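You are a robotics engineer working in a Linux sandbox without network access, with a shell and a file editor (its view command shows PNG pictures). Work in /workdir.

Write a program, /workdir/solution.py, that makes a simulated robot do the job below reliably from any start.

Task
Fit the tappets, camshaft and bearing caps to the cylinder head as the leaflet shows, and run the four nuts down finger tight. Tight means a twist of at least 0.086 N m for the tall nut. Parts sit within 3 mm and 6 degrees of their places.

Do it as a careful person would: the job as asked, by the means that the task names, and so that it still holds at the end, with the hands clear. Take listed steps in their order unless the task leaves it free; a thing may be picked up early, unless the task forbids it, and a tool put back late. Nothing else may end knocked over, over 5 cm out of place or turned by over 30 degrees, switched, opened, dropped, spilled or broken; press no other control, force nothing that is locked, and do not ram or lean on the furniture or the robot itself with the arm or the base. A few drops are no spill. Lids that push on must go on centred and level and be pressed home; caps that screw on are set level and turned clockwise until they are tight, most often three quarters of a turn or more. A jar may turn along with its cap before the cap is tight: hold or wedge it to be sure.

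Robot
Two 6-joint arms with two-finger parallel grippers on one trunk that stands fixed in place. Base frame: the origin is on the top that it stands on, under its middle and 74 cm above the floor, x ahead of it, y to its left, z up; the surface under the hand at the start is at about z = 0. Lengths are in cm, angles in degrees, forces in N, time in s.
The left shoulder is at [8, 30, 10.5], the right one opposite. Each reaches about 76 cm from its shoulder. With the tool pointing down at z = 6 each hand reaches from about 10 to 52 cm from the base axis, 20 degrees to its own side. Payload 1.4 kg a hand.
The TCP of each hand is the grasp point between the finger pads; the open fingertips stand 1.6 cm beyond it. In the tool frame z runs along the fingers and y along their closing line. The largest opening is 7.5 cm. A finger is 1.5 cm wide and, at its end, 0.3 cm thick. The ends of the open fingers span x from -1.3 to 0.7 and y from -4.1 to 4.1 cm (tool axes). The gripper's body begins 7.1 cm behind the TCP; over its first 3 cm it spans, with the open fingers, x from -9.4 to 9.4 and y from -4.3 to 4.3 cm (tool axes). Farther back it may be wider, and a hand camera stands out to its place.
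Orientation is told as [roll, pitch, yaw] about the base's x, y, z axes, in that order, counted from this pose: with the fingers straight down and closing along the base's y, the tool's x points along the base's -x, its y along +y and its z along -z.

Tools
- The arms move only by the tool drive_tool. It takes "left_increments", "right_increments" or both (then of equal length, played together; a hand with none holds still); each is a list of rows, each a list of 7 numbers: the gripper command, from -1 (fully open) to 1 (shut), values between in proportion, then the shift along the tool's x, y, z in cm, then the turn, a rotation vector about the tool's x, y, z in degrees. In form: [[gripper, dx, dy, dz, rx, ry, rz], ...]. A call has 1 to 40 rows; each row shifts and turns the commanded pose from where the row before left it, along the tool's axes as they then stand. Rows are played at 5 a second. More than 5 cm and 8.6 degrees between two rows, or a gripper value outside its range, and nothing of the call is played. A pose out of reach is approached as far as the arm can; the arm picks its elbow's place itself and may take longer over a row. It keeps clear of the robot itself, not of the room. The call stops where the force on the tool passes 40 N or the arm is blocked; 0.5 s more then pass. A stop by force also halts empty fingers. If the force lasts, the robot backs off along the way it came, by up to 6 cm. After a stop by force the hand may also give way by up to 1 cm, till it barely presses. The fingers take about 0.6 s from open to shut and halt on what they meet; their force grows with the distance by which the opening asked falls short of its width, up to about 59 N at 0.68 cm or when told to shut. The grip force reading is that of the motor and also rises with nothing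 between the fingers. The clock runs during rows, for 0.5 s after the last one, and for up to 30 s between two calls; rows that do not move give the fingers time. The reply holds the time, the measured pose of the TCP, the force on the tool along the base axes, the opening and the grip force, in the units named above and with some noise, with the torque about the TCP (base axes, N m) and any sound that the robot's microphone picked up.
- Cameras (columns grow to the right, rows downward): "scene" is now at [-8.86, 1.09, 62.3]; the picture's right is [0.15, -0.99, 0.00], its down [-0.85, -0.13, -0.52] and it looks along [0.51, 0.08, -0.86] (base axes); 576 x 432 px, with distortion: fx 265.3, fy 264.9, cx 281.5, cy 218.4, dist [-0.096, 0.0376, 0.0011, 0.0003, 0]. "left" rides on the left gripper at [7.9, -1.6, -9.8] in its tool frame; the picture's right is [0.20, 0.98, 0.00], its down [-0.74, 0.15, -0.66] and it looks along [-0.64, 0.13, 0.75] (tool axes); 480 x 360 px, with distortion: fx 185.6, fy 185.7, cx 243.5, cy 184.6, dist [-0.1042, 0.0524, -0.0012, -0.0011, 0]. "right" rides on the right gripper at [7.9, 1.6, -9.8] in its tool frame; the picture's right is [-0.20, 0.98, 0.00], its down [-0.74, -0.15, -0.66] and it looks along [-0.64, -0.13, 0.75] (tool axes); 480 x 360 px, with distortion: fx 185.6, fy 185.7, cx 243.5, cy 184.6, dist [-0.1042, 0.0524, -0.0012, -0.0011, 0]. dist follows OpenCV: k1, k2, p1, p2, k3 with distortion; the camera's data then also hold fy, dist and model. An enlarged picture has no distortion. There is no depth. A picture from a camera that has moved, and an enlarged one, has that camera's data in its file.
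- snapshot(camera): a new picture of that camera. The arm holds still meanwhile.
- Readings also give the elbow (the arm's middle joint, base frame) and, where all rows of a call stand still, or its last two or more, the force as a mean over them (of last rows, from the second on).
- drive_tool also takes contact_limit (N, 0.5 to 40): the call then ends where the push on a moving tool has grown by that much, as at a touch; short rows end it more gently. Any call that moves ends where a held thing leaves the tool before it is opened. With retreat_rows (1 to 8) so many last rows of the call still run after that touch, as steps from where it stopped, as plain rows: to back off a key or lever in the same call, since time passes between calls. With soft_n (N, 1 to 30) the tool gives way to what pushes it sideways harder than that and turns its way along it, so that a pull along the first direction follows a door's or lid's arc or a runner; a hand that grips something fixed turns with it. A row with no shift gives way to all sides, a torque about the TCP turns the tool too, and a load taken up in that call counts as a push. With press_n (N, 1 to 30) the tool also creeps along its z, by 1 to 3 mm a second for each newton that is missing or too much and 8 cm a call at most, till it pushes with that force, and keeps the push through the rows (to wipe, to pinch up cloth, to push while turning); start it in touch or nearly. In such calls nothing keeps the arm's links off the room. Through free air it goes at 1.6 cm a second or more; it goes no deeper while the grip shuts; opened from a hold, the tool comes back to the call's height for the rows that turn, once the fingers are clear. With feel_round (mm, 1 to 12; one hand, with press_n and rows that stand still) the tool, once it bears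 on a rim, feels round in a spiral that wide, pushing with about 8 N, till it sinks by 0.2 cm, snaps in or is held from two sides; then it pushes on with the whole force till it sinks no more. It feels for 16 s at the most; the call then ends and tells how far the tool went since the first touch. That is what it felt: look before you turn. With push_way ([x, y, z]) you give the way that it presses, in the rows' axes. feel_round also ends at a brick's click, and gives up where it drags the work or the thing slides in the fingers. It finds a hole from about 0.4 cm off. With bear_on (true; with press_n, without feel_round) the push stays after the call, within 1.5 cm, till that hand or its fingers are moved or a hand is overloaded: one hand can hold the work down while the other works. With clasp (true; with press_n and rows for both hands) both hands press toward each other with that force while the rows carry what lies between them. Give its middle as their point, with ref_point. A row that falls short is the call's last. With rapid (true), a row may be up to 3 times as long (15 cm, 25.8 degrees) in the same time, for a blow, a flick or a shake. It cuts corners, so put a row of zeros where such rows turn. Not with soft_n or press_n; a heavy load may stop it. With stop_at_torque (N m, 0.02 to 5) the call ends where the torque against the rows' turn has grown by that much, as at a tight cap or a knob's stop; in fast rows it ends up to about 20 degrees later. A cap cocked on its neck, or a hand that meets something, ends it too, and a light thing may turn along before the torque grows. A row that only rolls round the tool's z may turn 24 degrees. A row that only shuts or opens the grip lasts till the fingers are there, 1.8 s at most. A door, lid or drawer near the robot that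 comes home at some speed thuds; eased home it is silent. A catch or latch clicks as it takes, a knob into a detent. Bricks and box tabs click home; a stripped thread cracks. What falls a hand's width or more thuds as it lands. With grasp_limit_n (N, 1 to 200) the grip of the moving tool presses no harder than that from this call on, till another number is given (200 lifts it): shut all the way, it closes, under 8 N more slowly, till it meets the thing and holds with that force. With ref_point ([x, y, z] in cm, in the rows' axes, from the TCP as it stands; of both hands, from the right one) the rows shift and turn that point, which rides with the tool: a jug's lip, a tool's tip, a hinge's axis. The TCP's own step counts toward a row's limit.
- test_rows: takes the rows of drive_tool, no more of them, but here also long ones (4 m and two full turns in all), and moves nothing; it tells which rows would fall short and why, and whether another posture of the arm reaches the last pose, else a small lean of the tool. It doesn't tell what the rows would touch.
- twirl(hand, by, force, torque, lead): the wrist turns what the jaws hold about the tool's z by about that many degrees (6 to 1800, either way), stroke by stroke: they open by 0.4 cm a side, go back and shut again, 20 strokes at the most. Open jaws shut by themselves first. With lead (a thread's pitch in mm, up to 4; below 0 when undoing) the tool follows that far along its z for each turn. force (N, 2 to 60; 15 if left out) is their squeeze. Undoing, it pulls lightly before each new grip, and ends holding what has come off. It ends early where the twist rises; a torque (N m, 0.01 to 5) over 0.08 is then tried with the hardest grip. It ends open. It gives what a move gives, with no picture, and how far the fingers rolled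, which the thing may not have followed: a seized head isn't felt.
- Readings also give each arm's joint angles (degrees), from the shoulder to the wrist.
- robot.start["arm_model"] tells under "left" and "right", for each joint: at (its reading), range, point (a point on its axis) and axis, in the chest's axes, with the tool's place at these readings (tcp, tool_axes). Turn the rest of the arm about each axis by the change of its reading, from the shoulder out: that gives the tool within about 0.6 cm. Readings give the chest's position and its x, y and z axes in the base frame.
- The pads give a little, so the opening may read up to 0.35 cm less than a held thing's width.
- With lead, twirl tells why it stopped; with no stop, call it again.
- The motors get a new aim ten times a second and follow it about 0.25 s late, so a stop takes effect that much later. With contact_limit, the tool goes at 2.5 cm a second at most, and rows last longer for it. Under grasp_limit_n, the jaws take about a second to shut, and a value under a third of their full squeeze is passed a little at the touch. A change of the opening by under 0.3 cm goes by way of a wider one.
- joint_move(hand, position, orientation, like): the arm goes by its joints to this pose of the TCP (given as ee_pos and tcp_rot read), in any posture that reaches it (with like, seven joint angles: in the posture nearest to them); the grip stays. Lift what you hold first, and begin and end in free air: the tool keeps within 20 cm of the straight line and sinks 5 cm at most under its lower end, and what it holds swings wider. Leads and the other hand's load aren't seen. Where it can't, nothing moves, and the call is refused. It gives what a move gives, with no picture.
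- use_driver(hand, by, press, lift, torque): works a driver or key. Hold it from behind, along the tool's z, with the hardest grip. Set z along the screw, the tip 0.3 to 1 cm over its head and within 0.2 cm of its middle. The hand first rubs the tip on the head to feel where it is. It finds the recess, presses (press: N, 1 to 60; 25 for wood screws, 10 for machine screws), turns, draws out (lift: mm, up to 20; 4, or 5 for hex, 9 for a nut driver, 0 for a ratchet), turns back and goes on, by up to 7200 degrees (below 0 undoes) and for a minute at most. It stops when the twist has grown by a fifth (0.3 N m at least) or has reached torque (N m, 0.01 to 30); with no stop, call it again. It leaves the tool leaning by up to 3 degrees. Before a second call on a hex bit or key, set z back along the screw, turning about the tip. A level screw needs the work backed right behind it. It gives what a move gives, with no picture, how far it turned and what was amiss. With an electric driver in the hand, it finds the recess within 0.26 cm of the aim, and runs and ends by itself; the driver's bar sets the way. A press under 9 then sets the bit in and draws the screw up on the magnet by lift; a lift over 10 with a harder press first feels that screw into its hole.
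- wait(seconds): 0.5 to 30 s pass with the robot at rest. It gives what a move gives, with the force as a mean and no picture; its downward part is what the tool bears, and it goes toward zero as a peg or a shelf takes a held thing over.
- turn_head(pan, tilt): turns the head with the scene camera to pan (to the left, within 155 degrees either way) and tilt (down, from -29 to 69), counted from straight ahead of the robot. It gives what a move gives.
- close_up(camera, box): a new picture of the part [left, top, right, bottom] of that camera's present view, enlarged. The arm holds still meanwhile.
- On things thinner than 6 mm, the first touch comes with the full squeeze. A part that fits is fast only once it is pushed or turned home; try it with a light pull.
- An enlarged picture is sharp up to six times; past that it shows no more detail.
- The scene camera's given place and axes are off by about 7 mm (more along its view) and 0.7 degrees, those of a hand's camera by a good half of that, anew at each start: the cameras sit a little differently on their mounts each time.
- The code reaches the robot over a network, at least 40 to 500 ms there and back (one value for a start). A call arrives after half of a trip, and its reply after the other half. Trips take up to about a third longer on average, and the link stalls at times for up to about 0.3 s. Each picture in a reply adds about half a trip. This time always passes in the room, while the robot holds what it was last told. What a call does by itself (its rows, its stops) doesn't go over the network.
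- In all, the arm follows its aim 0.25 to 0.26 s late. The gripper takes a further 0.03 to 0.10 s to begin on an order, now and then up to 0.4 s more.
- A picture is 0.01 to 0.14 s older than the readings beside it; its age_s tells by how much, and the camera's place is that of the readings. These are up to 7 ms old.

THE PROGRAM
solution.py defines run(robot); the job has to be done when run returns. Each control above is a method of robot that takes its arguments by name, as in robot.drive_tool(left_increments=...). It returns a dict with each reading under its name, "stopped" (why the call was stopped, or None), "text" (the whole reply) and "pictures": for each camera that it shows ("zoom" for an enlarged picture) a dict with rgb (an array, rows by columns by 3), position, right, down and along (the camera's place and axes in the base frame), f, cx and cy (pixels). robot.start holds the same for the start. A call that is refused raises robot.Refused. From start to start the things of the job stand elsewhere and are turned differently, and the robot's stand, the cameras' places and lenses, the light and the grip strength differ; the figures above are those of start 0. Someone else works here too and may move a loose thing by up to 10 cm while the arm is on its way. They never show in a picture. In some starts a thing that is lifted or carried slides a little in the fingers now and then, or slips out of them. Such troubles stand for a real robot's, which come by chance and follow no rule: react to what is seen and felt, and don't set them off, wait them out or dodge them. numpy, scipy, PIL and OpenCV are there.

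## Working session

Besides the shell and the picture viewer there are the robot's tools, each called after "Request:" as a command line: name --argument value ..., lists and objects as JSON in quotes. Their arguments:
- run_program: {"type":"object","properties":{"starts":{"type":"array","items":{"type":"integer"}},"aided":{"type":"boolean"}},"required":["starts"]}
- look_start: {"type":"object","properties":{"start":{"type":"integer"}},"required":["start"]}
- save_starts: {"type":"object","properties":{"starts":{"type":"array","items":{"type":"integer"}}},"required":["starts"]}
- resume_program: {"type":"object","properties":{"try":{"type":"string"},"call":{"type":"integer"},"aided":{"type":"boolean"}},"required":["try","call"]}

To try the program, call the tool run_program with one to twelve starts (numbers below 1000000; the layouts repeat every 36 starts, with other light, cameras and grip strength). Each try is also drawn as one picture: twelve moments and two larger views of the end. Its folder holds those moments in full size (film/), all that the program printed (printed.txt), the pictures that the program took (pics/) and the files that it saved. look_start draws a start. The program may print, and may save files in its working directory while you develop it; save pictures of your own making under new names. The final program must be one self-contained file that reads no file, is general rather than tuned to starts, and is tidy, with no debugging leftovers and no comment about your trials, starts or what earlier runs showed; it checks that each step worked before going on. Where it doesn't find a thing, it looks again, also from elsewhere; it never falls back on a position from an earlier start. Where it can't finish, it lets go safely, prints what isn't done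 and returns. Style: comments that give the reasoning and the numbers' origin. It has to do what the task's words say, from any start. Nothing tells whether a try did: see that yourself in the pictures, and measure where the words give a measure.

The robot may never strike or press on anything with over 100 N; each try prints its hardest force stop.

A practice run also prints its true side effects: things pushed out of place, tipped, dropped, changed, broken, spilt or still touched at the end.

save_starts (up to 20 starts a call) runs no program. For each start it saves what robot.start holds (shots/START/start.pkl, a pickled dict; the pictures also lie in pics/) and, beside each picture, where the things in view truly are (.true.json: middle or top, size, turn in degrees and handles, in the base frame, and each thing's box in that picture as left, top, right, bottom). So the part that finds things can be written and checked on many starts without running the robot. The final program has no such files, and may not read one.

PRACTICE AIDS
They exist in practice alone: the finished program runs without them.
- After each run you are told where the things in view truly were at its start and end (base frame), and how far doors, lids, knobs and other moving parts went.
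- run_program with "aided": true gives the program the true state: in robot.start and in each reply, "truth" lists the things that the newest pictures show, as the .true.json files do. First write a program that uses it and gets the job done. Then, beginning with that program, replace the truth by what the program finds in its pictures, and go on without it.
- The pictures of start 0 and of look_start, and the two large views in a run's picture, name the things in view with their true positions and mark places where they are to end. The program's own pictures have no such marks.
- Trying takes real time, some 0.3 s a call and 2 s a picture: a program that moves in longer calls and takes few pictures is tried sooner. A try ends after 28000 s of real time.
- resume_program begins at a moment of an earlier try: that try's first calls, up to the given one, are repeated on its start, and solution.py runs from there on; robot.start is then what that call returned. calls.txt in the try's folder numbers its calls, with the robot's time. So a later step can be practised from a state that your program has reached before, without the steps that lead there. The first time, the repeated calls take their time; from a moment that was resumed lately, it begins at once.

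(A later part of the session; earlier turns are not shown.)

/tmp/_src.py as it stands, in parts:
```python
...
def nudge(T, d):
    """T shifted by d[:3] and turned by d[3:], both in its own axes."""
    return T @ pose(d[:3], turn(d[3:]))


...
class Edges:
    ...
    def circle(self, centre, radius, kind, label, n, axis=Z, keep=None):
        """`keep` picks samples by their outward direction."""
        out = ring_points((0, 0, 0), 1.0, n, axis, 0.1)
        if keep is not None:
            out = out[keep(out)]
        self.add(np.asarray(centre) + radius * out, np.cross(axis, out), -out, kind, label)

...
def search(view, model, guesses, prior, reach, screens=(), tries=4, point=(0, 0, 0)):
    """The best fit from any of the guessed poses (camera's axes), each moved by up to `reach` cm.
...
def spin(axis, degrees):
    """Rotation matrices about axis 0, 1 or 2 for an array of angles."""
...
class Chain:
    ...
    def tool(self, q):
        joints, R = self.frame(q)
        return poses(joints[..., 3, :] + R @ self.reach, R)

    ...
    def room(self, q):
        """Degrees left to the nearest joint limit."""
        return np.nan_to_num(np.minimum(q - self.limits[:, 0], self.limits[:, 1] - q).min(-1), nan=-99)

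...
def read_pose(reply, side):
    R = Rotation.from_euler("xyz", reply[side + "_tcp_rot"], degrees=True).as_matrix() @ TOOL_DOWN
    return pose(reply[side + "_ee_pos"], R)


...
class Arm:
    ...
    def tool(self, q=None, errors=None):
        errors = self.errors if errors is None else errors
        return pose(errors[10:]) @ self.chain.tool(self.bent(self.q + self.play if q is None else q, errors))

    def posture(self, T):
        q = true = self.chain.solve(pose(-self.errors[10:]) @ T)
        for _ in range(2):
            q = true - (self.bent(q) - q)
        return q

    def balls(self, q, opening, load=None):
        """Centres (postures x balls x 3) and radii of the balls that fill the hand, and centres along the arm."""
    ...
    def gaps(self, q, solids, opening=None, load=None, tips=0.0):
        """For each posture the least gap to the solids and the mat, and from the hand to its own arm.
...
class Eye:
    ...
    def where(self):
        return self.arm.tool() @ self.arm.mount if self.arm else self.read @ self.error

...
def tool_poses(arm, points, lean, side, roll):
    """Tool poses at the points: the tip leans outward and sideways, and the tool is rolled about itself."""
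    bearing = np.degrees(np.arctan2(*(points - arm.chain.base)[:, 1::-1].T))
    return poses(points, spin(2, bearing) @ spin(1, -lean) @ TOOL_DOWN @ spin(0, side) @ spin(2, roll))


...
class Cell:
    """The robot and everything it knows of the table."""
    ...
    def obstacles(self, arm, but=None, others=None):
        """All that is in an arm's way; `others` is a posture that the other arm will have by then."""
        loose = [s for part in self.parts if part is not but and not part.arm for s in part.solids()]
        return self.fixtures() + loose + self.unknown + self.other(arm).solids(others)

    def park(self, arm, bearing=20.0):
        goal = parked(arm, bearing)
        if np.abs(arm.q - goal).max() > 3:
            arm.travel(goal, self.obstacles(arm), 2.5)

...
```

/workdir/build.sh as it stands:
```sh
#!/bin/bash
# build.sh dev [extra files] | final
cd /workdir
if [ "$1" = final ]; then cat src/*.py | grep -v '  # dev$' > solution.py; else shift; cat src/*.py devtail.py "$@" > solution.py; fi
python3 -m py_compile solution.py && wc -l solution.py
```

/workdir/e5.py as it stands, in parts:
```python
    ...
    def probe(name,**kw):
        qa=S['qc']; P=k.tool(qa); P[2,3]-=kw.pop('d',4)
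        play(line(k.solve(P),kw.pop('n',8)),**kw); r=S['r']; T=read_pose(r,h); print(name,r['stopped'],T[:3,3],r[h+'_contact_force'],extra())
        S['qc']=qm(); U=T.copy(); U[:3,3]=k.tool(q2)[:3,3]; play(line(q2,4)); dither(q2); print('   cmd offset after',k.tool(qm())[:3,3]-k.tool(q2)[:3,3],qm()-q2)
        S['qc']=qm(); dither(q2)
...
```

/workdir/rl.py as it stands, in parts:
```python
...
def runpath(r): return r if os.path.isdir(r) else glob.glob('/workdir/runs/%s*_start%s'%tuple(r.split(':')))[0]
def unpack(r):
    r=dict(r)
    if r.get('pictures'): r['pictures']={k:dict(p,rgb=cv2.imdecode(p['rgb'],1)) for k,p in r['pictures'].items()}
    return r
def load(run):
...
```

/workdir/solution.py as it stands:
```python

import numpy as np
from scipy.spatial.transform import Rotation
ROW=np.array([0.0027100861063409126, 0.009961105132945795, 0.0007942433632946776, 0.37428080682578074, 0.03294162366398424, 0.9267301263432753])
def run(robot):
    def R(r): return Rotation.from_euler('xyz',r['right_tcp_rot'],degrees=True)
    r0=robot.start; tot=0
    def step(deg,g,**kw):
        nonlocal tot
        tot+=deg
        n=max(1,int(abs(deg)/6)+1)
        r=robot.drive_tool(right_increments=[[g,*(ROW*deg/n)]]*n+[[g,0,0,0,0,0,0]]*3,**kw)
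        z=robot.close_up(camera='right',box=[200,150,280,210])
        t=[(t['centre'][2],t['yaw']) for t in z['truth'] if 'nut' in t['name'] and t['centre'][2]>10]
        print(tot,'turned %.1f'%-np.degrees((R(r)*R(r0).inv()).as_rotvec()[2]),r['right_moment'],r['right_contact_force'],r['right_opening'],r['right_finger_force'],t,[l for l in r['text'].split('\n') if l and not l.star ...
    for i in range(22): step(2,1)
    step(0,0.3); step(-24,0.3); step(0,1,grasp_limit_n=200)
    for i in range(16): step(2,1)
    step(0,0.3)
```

View /workdir/v/a.png

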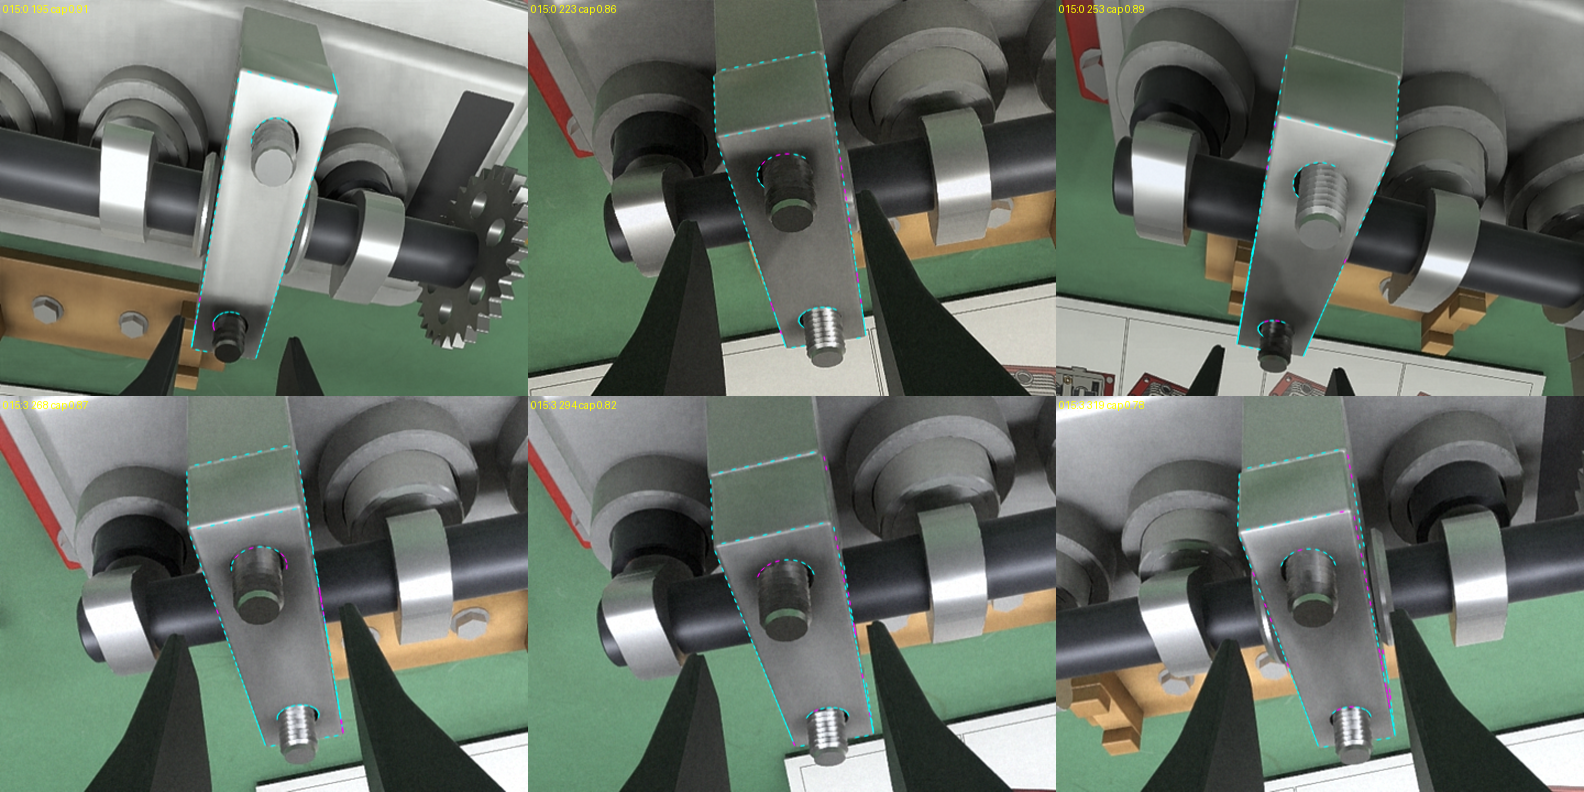

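```bash
cd /workdir && cat > e11.py <<'E'

def run(robot):
    c=Cell(robot); c.unknown=[]
    for a in c.arms.values(): c.park(a)
    a=c.arms['left']; rng=np.random.default_rng(0); out=[]
    for name,centre in (('other',c.arms['right'].chain.base),('own',a.chain.base),('pole',np.zeros(3))):
        n=6000
        r=rng.uniform(7,20,n); b=rng.uniform(-120,120,n)
        P=centre+r[:,None]*spin(2,b)[:,:,0]+rng.uniform(1.5,6,n)[:,None]*Z
        T=tool_poses(a,P,rng.uniform(-30,45,n),rng.normal(0,15,n),rng.uniform(-120,120,n))
        q=a.posture(T); q2=a.posture(up(T,8)); ok=(a.chain.room(q)>2)&(a.chain.room(q2)>2); q,q2=q[ok],q2[ok]
        g=a.gaps(q,c.obstacles(a),4.0,tips=0.8); 
        hand,radii,links=a.balls(q,4.0)
        d=np.min([np.linalg.norm(hand-(centre+z*Z),axis=-1)-radii for z in (2,6,10)],axis=0).min(1)
        ok=(g>-1)&(d<13); q,q2=q[ok][:300],q2[ok][:300]
        print(name,len(q),flush=True)
        for qq,qq2 in zip(q,q2):
            path=np.r_[np.linspace(a.aim,qq2,7),[qq]]
            T=a.chain.tool(path)
            rows=[[0,*d[:3],*np.degrees(d[3:])] for d in map(gap,T,T[1:])]
            try: t=robot.test_rows(left_increments=np.array(rows).tolist())['text']
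            except robot.Refused as e: t='REFUSED '+str(e)
            out.append((name,qq,t))
            if len(out)<12: print(t)
    _pickle.dump((out,c.arms['right'].q),open('probe.pkl','wb'))
E
./build.sh dev e11.py
```

```text
2361 solution.py
```

Request:
run_program --starts '[10]'

```text
start 10: the program ran to its end; ended at 55 s after 902 calls; force stops 0; side effects: none; picture: runs/017_start10/film.png
truly, at the start (base frame, cm): small black tappet middle [41.7, -8.0, 1.3], turned 142.0 degrees; large bright tappet middle [12.4, -21.8, 1.3], turned 109.0 degrees; large bright tappet middle [34.7, 48.7, 1.3], turned 174.0 degrees; small black tappet middle [19.9, 16.9, 1.3], turned 122.0 degrees; bearing cap middle [49.6, 26.4, 0.9], turned 80.0 degrees; bearing cap middle [15.6, 1.6, 0.9], turned -84.0 degrees; camshaft middle [38.9, 12.3, 2.2], turned 92.0 degrees; tall nut middle [13.9, 13.6, 0.7], turned -40.0 degrees; tall nut middle [24.6, 31.0, 0.7], turned 124.0 degrees; tall nut middle [36.6, -18.7, 0.7], turned 152.0 degrees; tall nut middle [48.9, -9.2, 0.7], turned -11.0 degrees; leaflet middle [63.6, -6.0, 13.3], turned -88.0 degrees
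truly, at the end (base frame, cm): small black tappet middle [41.7, -8.0, 1.3], turned 142.0 degrees; large bright tappet middle [12.4, -21.8, 1.3], turned 109.0 degrees; large bright tappet middle [34.7, 48.7, 1.3], turned 174.0 degrees; small black tappet middle [19.9, 16.9, 1.3], turned 122.0 degrees; bearing cap middle [49.6, 26.4, 0.9], turned 80.0 degrees; bearing cap middle [15.6, 1.6, 0.9], turned -84.0 degrees; camshaft middle [38.9, 12.3, 2.2], turned 92.0 degrees; tall nut middle [13.9, 13.6, 0.7], turned -40.0 degrees; tall nut middle [24.6, 31.0, 0.7], turned 124.0 degrees; tall nut middle [36.6, -18.7, 0.7], turned 152.0 degrees; tall nut middle [48.9, -9.2, 0.7], turned -11.0 degrees
other 300
left hand would fall short: row 7 (row 7: the arm would meet the robot's body; short by 1.1 cm and 0.0 degrees; no clear posture reaches the last pose from here; it does with the tool turned by [-27.0, 12.0, -1.0] degrees about the base axes)
every row is in reach
left hand would fall short: row 7 (row 7: the arm would meet the robot's body; short by 1.5 cm and 0.0 degrees; no clear posture reaches the last pose from here; it does with the tool turned by [-12.0, 25.0, -13.0] degrees about the base axes)
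every row is in reach
left hand would fall short: row 7 (row 7: the arm would meet the robot's body; short by 1.9 cm and 0.0 degrees; no clear posture reaches the last pose from here)
every row is in reach
left hand would fall short: row 7 (row 7: the arm would meet the robot's body; short by 4.5 cm and 0.0 degrees; no clear posture reaches the last pose from here)
left hand would fall short: row 6, 7 (row 6: the arm would meet the other arm; short by 5.2 cm and 9.0 degrees; no clear posture reaches the last pose from here)
left hand would fall short: row 6, 7 (row 6: the arm would meet the other arm; short by 1.9 cm and 3.0 degrees; no clear posture reaches the last pose from here)
left hand would fall short: row 7 (row 7: the arm would meet the robot's body; short by 1.6 cm and 0.0 degrees; no clear posture reaches the last pose from here; it does with the tool turned by [-11.0, 7.0, -7.0] degrees about the base axes)
left hand would fall short: row 7 (row 7: the arm would meet the other arm; short by 2.9 cm and 0.0 degrees; no clear posture reaches the last pose from here; it does with the tool turned by [-14.0, -6.0, -1.0] degrees about the base axes)
own 300
pole 300
```

```bash
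cd /workdir && cat > t19.py <<'E'
from rl import *
import re, collections
c,f=load('017:10')
class R: pass
r=R(); r.start=unpack(c[0][2])
A={s:Arm(r,s) for s in SIDES}; a=A['left']
out,qr=pickle.load(open('runs/017_start10/probe.pkl','rb')); A['right'].q=qr
D=[]
for name,q,t in out:
    m=re.search(r'row ([\d, ]+) \(row (\d+): ([^;]+);',t)
    D.append((name,q,'ok' if 'every row' in t else 'skip' if m is None or m.group(2)!='7' else m.group(3)))
print(collections.Counter((n,w) for n,q,w in D))
cen={'other':A['right'].chain.base,'own':a.chain.base,'pole':np.zeros(3)}
if __name__=='__main__':
  from scipy.optimize import differential_evolution
  for name in cen:
    d=[(q,w) for n,q,w in D if n==name and w!='skip']; Q=np.array([q for q,w in d]); bad=np.array([w!='ok' for q,w in d])
    if not bad.any(): continue
    for op in (3.75,7.5):
        hand,radii,links=a.balls(Q,op); rel=hand-cen[name]
        def m(x):
            z=np.clip(rel[...,2],x[2],x[3]); return (np.linalg.norm(rel-np.stack([0*z+x[0],0*z+x[1],z],-1),axis=-1)-radii).min(1)
        def cost(x):
            g=m(x)-x[4]; return np.where(bad,np.maximum(g+0.1,0),np.maximum(0.1-g,0)).sum()
        res=differential_evolution(cost,[(-5,5),(-3,3),(0,12),(5,25),(3,14)],seed=0,maxiter=40,popsize=10)
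        g=m(res.x); print(name,op,res.x.round(1),round(res.fun,1),'bad max',np.sort(g[bad])[-5:].round(1),'ok min',np.sort(g[~bad])[:5].round(1))
E
python3 t19.py
```

```text
Traceback (most recent call last):
  File "/workdir/t19.py", line 3, in <module>
    c,f=load('017:10')
        ~~~~^^^^^^^^^^
  File "/workdir/rl.py", line 12, in load
    with open(runpath(run)+'/log.pkl','rb') as f:
         ~~~~^^^^^^^^^^^^^^^^^^^^^^^^^^^^^^
FileNotFoundError: [Errno 2] No such file or directory: '/workdir/runs/017_start10/log.pkl'
```

```bash
cd /workdir && sed -i "s/load('017:10')/load('015:10')/" t19.py && python3 t19.py
```

```text
Counter({('own', 'ok'): 199, ('pole', 'ok'): 182, ('other', 'ok'): 135, ('own', "the arm would meet the robot's body"): 91, ('other', "the arm would meet the robot's body"): 85, ('pole', "the arm would meet the robot's body"): 80, ('other', 'skip'): 46, ('pole', 'skip'): 38, ('other', 'the arm would meet the other arm'): 34, ('own', 'skip'): 10})
other 3.75 [-1.5  3.   1.4  5.   8.1] 54.0 bad max [ 9.6  9.9 10.1 10.2 10.3] ok min [5.2 5.3 5.5 5.5 5.7]
other 7.5 [-0.9  2.8  0.4  5.   7.3] 49.1 bad max [8.5 8.6 8.9 9.2 9.8] ok min [4.  4.2 5.  5.2 5.3]
own 3.75 [-1.7 -0.2  0.2  5.  10.5] 67.5 bad max [12.1 12.2 12.3 12.3 14.7] ok min [6.7 7.4 8.7 8.7 8.9]
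own 7.5 [-1.6 -0.1  0.8  5.   9.5] 40.0 bad max [11.3 11.3 11.4 12.4 13.4] ok min [6.9 7.5 8.2 8.6 8.6]
pole 3.75 [-1.9  0.7  1.7  5.   7.3] 114.5 bad max [12.4 12.4 12.7 12.9 14.1] ok min [3.2 5.2 5.3 5.3 5.5]
pole 7.5 [-1.   0.8  2.2  5.   6.1] 106.9 bad max [11.  11.4 11.7 12.2 13.1] ok min [2.9 4.  4.2 4.3 4.6]
```

```bash
cd /workdir && cat > t20.py <<'E'
from t19 import *
im=np.full((900,1500,3),255,np.uint8)
for n,q,w in D:
    if w=='skip': continue
    T=a.tool(q); p=T[:3,3]; col=(0,160,0) if w=='ok' else (255,0,0) if 'body' in w else (0,0,255)
    cv2.circle(im,(int(750-p[1]*13),int(400-p[0]*13)),int(2+p[2]*0.8),col,-1 if w!='ok' else 1)
    cv2.circle(im,(int(750-p[1]*13),int(880-p[2]*40)),3,col,-1)
for y in (-30,0,30): cv2.circle(im,(750-13*y,400-13*(8 if y else 0)),65,(0,0,0),1)
cv2.imwrite('v/a.png',im[...,::-1])
E
python3 t20.py
```

```text
Counter({('own', 'ok'): 199, ('pole', 'ok'): 182, ('other', 'ok'): 135, ('own', "the arm would meet the robot's body"): 91, ('other', "the arm would meet the robot's body"): 85, ('pole', "the arm would meet the robot's body"): 80, ('other', 'skip'): 46, ('pole', 'skip'): 38, ('other', 'the arm would meet the other arm'): 34, ('own', 'skip'): 10})
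```

View /workdir/v/a.png

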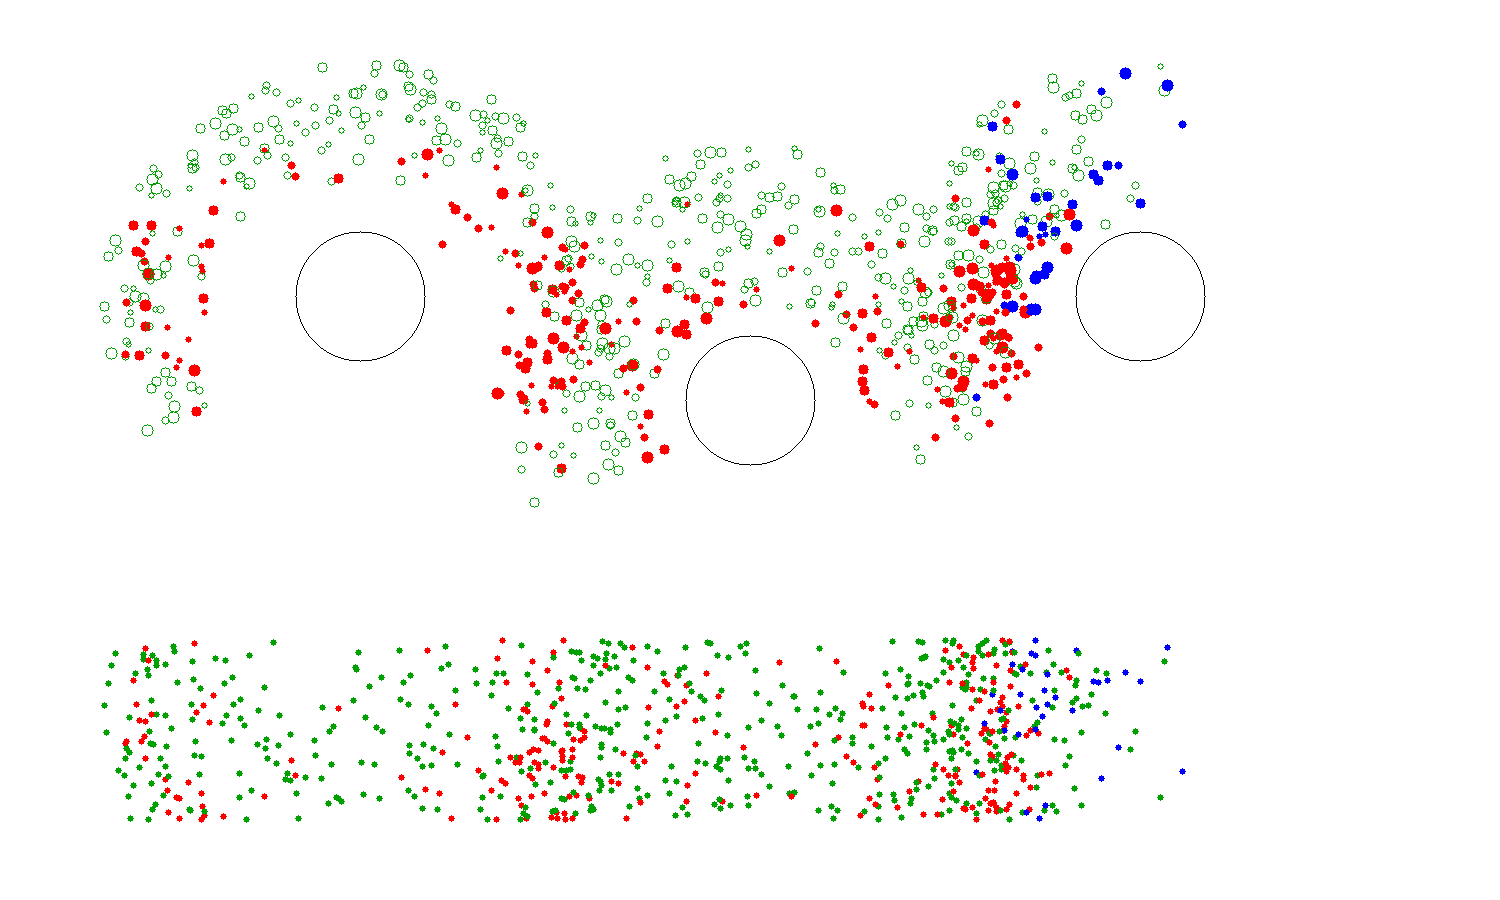

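```bash
cd /workdir && cat > t21.py <<'E'
from t19 import *
from scipy.optimize import differential_evolution
d=[(q,w) for n,q,w in D if w!='skip' and 'other arm' not in w]; Q=np.array([q for q,w in d]); bad=np.array([w!='ok' for q,w in d])
def sdbox(P,lo,hi): return np.linalg.norm(np.maximum(np.maximum(lo-P,P-hi),0),axis=-1)+np.minimum(np.maximum(lo-P,P-hi).max(-1),0)
for op in (3.75,7.5):
    hand,radii,links=a.balls(Q,op); hand=hand[:,::2]; radii=radii[::2]; P=hand.copy(); P[...,1]=np.abs(P[...,1])
    def g(x):
        b=sdbox(P,np.array([x[0],30-x[2],-5]),np.array([x[1],30+x[2],x[3]]))
        r=np.hypot(P[...,0],P[...,1])-x[4]; h=P[...,2]-x[5]
        c=np.hypot(np.maximum(r,0),np.maximum(h,0))+np.minimum(np.maximum(r,h),0)
        return (np.minimum(b,c)-radii).min(1)-x[6]
    def cost(x):
        G=g(x); return np.where(bad,np.clip(G+0.1,0,2),np.clip(0.1-G,0,2)).sum()
    res=differential_evolution(cost,[(-5,5),(8,16),(5,14),(0,12),(3,10),(2,20),(0,5)],seed=0,maxiter=25,popsize=8)
    G=g(res.x); print(op,res.x.round(1),round(res.fun,1),'bad>0',(G[bad]>0).sum(),np.sort(G[bad])[-8:].round(1),'ok<0',(G[~bad]<0).sum(),np.sort(G[~bad])[:8].round(1),flush=True)
E
time python3 t21.py
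```

```text
Counter({('own', 'ok'): 199, ('pole', 'ok'): 182, ('other', 'ok'): 135, ('own', "the arm would meet the robot's body"): 91, ('other', "the arm would meet the robot's body"): 85, ('pole', "the arm would meet the robot's body"): 80, ('other', 'skip'): 46, ('pole', 'skip'): 38, ('other', 'the arm would meet the other arm'): 34, ('own', 'skip'): 10})
3.75 [ 1.4 10.3 12.6  4.9  6.   7.2  0. ] 92.4 bad>0 58 [2.1 2.4 3.2 3.5 4.  4.1 4.2 5.9] ok<0 55 [-1.9 -1.6 -1.6 -1.5 -1.5 -1.3 -1.2 -1.1]
7.5 [3.4 8.1 8.8 3.  3.  4.5 2.8] 60.0 bad>0 43 [1.6 1.7 2.3 2.6 2.7 2.9 3.2 4.3] ok<0 38 [-1.7 -1.5 -1.4 -1.2 -1.1 -1.1 -0.9 -0.8]
real	0m27.107s
user	0m31.986s
sys	0m0.068s
```

```bash
cd /workdir && cat > st.py <<'E'
import sys,glob,re,collections,numpy as np
S=collections.defaultdict(list)
for a in sys.argv[1:]:
  for f in glob.glob('runs/%s*/printed.txt'%a):
    for l in open(f):
        m=re.match(r'\s+(\d+) (left|right) sees (.*?) (held)? (\d\.\d\d) (\d+) \[',l)
        if m: S[m.group(3),m.group(4)].append((float(m.group(5)),int(m.group(6)),f.split('/')[1][:3]+':'+f.split('start')[1].split('/')[0],int(m.group(1))))
for k,v in sorted(S.items(),key=str):
    v.sort(); print(k,len(v),'median %.2f'%v[len(v)//2][0],v[:5],'min count',min(x[1] for x in v))
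E
python3 st.py 015
cat > t22.py <<'E'
from rl import *
# head fits: loose prior vs tight prior, offsets at the looked-at point relative to the calibrated prediction
for run,ns in (('015:0',(222,252)),('015:3',(267,293,318))):
    c,f=load(run)
    for n in ns:
        print([l.strip() for l in open(runpath(run)+'/printed.txt') if l.strip().startswith('%d '%n)])
E
python3 t22.py
```

```text
('Head', None) 184 median 0.85 [(0.67, 165, '015:10', 240), (0.71, 202, '015:10', 133), (0.74, 192, '015:10', 131), (0.74, 196, '015:10', 142), (0.75, 173, '015:10', 224)] min count 31
('camshaft', 'held') 8 median 0.85 [(0.48, 185, '015:10', 221), (0.5, 189, '015:10', 223), (0.7, 195, '015:3', 163), (0.73, 201, '015:3', 165), (0.85, 178, '015:3', 182)] min count 178
('camshaft', None) 16 median 0.73 [(0.44, 184, '015:10', 241), (0.65, 215, '015:10', 204), (0.65, 215, '015:10', 217), (0.65, 254, '015:10', 215), (0.66, 217, '015:10', 206)] min count 184
('cap', 'held') 18 median 0.86 [(0.84, 141, '015:3', 231), (0.84, 146, '015:3', 208), (0.85, 141, '015:0', 235), (0.85, 141, '015:3', 229), (0.85, 143, '015:0', 178)] min count 92
('cap', None) 24 median 0.86 [(0.76, 186, '015:3', 299), (0.78, 136, '015:3', 319), (0.78, 186, '015:3', 251), (0.81, 148, '015:0', 231), (0.82, 131, '015:3', 294)] min count 104
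('large tappet', 'held') 12 median 0.86 [(0.81, 61, '015:10', 62), (0.81, 65, '015:3', 59), (0.82, 64, '015:3', 84), (0.84, 65, '015:0', 58), (0.85, 79, '015:10', 128)] min count 56
('large tappet', None) 26 median 0.81 [(0.57, 98, '015:3', 74), (0.65, 101, '015:10', 54), (0.66, 102, '015:10', 143), (0.67, 62, '015:3', 100), (0.69, 99, '015:3', 78)] min count 57
('nut', 'held') 53 median 0.96 [(0.91, 49, '015:0', 460), (0.91, 50, '015:0', 435), (0.91, 53, '015:3', 902), (0.91, 55, '015:3', 330), (0.92, 56, '015:3', 626)] min count 49
('nut', None) 93 median 0.90 [(0.74, 94, '015:3', 694), (0.76, 94, '015:3', 712), (0.78, 94, '015:3', 659), (0.79, 76, '015:3', 730), (0.8, 94, '015:3', 676)] min count 74
('small tappet', 'held') 12 median 0.93 [(0.73, 86, '015:3', 137), (0.81, 86, '015:3', 135), (0.91, 80, '015:10', 179), (0.91, 83, '015:0', 106), (0.92, 80, '015:10', 177)] min count 80
('small tappet', None) 18 median 0.85 [(0.66, 121, '015:3', 154), (0.72, 118, '015:3', 125), (0.73, 118, '015:10', 191), (0.76, 118, '015:0', 142), (0.76, 118, '015:10', 167)] min count 118
['222 right sees Head  0.88 131 [-0.13 -0.07 -0.07] [ 0.14  0.59  0.09]']
['252 left sees Head  0.81 172 [-0.16 -0.21 -0.04] [-0.16  0.31 -0.09]']
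['267 right sees Head  0.86 123 [-0.18 -0.02 -0.09] [-0.01  0.67  0.14]']
['293 right sees Head  0.89 138 [-0.20 -0.04 -0.09] [-0.08  0.59  0.22]']
['318 right sees Head  0.88 162 [-0.09  0.09 -0.03] [ 0.18  0.59  0.13]']
```

```bash
cd /workdir && grep " grip " runs/015_start0/printed.txt | cut -c1-100 | sed -n '20,60p' | awk 'NR%3==1'; echo; grep " grip " runs/015_start3/printed.txt | cut -c1-100 | awk 'NR%3==1'; grep -n "settle" runs/015_start0/printed.txt | head -3
```

```text
   479 grip 0 err [-0.13 -0.03  0.01] [ 0.17  0.25 -0.09] F [ 2.00 -1.00  2.00] op 1.65 15.3
   493 grip 3 err [ 0.02 -0.07 -0.16] [-0.37 -1.27  0.05] F [-1.00  3.00  0.00] op 1.68 10.8
   505 grip 6 err [-0.03 -0.05 -0.10] [-0.41  0.24 -0.02] F [-3.00  4.00  0.00] op 1.65 16.1
   519 grip 9 err [-0.01 -0.03 -0.14] [-0.48  0.03 -0.05] F [-1.00  1.00  0.00] op 1.68 15.9
   533 grip 12 err [ 0.01 -0.01 -0.15] [-0.39  0.37 -0.18] F [-3.00  4.00  0.00] op 1.65 15.6
   547 grip 15 err [ 0.02 -0.03 -0.16] [-0.30  0.72 -0.02] F [-1.00  3.00  1.00] op 1.68 16.4
   559 grip 18 err [ 0.00 -0.04 -0.16] [-0.46  0.16 -0.07] F [-2.00  3.00  0.00] op 1.68 15.5
   573 grip 21 err [ 0.17 -0.06 -0.18] [-0.53  0.34 -0.17] F [ 0.00  1.00  1.00] op 1.68 16.3
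   587 grip 24 err [ 0.19 -0.02 -0.15] [-0.56  0.27 -0.17] F [-1.00  3.00  1.00] op 1.68 16.2
   601 grip 27 err [ 0.27 -0.01 -0.23] [-0.31  0.33  0.25] F [-2.00  2.00  0.00] op 1.68 16.4
   613 grip 30 err [ 0.27 -0.00 -0.24] [-0.55  0.32 -0.23] F [-1.00  2.00 -0.00] op 1.68 15.4
   627 grip 33 err [ 0.24  0.04 -0.25] [-0.55  0.41 -0.19] F [-1.00  2.00  0.00] op 1.68 10.7
   641 grip 36 err [ 0.20  0.03 -0.24] [-0.32  0.45 -0.38] F [-2.00  3.00  0.00] op 1.68 16.4

   420 grip 0 err [-0.03 -0.07  0.07] [ 0.34 -0.16  0.22] F [ 2.00  1.00  1.00] op 1.65 13.3
   434 grip 3 err [ 0.11  0.06 -0.29] [-0.35 -0.04  0.39] F [-2.00  1.00  0.00] op 1.65 15.9
   446 grip 6 err [ 0.13  0.08 -0.20] [ 0.01 -0.12 -0.00] F [-1.00 -1.00 -0.00] op 1.68 16.0
   460 grip 9 err [ 0.08  0.11 -0.23] [-0.13 -0.18  0.27] F [-2.00 -0.00 -0.00] op 1.68 15.2
   474 grip 12 err [ 0.12  0.06 -0.31] [ 0.10  0.05  0.33] F [-3.00 -0.00  1.00] op 1.68 15.9
   488 grip 15 err [ 0.17  0.22 -0.34] [-0.02 -0.10 -0.11] F [-2.00  1.00  0.00] op 1.65 14.8
   500 grip 18 err [ 0.16  0.24 -0.39] [ 0.28 -0.20  0.17] F [-1.00 -0.00 -1.00] op 1.68 15.6
   514 grip 21 err [ 0.17  0.25 -0.51] [ 0.42 -0.03  0.10] F [-1.00  0.00  1.00] op 1.68 15.8
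   528 grip 24 err [ 0.29  0.33 -0.45] [ 0.72 -0.15 -0.04] F [-1.00  1.00 -0.00] op 1.68 15.5
   542 grip 27 err [ 0.26  0.40 -0.59] [ 0.33 -0.08 -0.92] F [-2.00 -0.00 -0.00] op 1.68 15.0
   554 grip 30 err [ 0.25  0.39 -0.47] [ 0.82  0.18 -0.05] F [-1.00 -1.00 -0.00] op 1.68 15.4
   568 grip 33 err [ 0.23  0.42 -0.46] [ 0.92  0.07 -0.23] F [-1.00 -1.00 -1.00] op 1.68 15.0
   582 grip 36 err [ 0.32  0.51 -0.39] [ 0.84  0.06 -0.23] F [-2.00  0.00  0.00] op 1.68 10.4
   671 grip 2 err [ 0.07  0.01 -0.30] [-0.02  0.05 -0.08] F [ 1.00  0.00  1.00] op 1.65 16.2
   685 grip 5 err [ 0.08 -0.01 -0.27] [ 0.14  0.39 -0.14] F [ 0.00  2.00  0.00] op 1.65 16.1
   699 grip 8 err [ 0.19  0.02 -0.21] [ 0.24  0.11 -0.35] F [-0.00  4.00 -0.00] op 1.65 14.9
   713 grip 11 err [ 0.21  0.06 -0.26] [ 0.49  0.26  0.27] F [-1.00  4.00 -0.00] op 1.68 14.9
   725 grip 14 err [ 0.19  0.02 -0.31] [-0.09  0.36  0.15] F [-1.00  3.00  0.00] op 1.68 12.6
   739 grip 17 err [ 0.24  0.03 -0.24] [ 0.07  0.39  0.10] F [-1.00  4.00  0.00] op 1.65 16.2
```

```bash
cd /workdir && cat > t23.py <<'E'
from rl import *
for run,side,a,b in (('015:3','right',434,582),('015:0','left',493,641)):
    c,f=load(run); T0=read_pose(c[a][2],side); T1=read_pose(c[b][2],side)
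    def play(rd):
        T=T0.copy()
        for n in range(a+1,b+1):
            for r in c[n][1].get(side+'_increments',[]):
                r=rd(np.array(r[1:])); T=nudge(T,np.r_[r[:3],np.radians(r[3:])])
        return T
    E=play(lambda r:r)
    d=lambda T:((T-E)[:3,3].round(2),np.degrees(gap(E,T)[3:]).round(2))
    print(run,'observed',d(T1))
    for k in ((1,1),(2,1),(2,2),(3,3),(3,2)): print(k,d(play(lambda r:np.r_[r[:3].round(k[0]),r[3:].round(k[1])])))
E
python3 t23.py
```

```text
015:3 observed (array([ 0.29,  0.39, -0.15]), array([ 1.35,  0.23, -0.47]))
(1, 1) (array([-6.16, -2.27,  1.08]), array([-2.41, -0.74, -5.67]))
(2, 1) (array([-0.03,  0.49, -0.43]), array([-2.41, -0.74, -5.67]))
(2, 2) (array([-0.02,  0.48, -0.38]), array([ 0.38,  0.23, -0.21]))
(3, 3) (array([ 0.01,  0.02, -0.  ]), array([-0.  ,  0.04,  0.01]))
(3, 2) (array([ 0.01,  0.01, -0.  ]), array([ 0.38,  0.23, -0.21]))
015:0 observed (array([ 0.08,  0.09, -0.1 ]), array([ 0.01,  0.21, -0.3 ]))
(1, 1) (array([0.39, 3.88, 1.37]), array([3.75, 3.92, 0.63]))
(2, 1) (array([ 0.07,  0.22, -0.14]), array([3.75, 3.92, 0.63]))
(2, 2) (array([ 0.09,  0.25, -0.15]), array([-0.6 ,  0.25, -0.2 ]))
(3, 3) (array([-0.03,  0.01, -0.  ]), array([ 0.01, -0.03, -0.02]))
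(3, 2) (array([-0.03,  0.02, -0.  ]), array([-0.6 ,  0.25, -0.2 ]))
```

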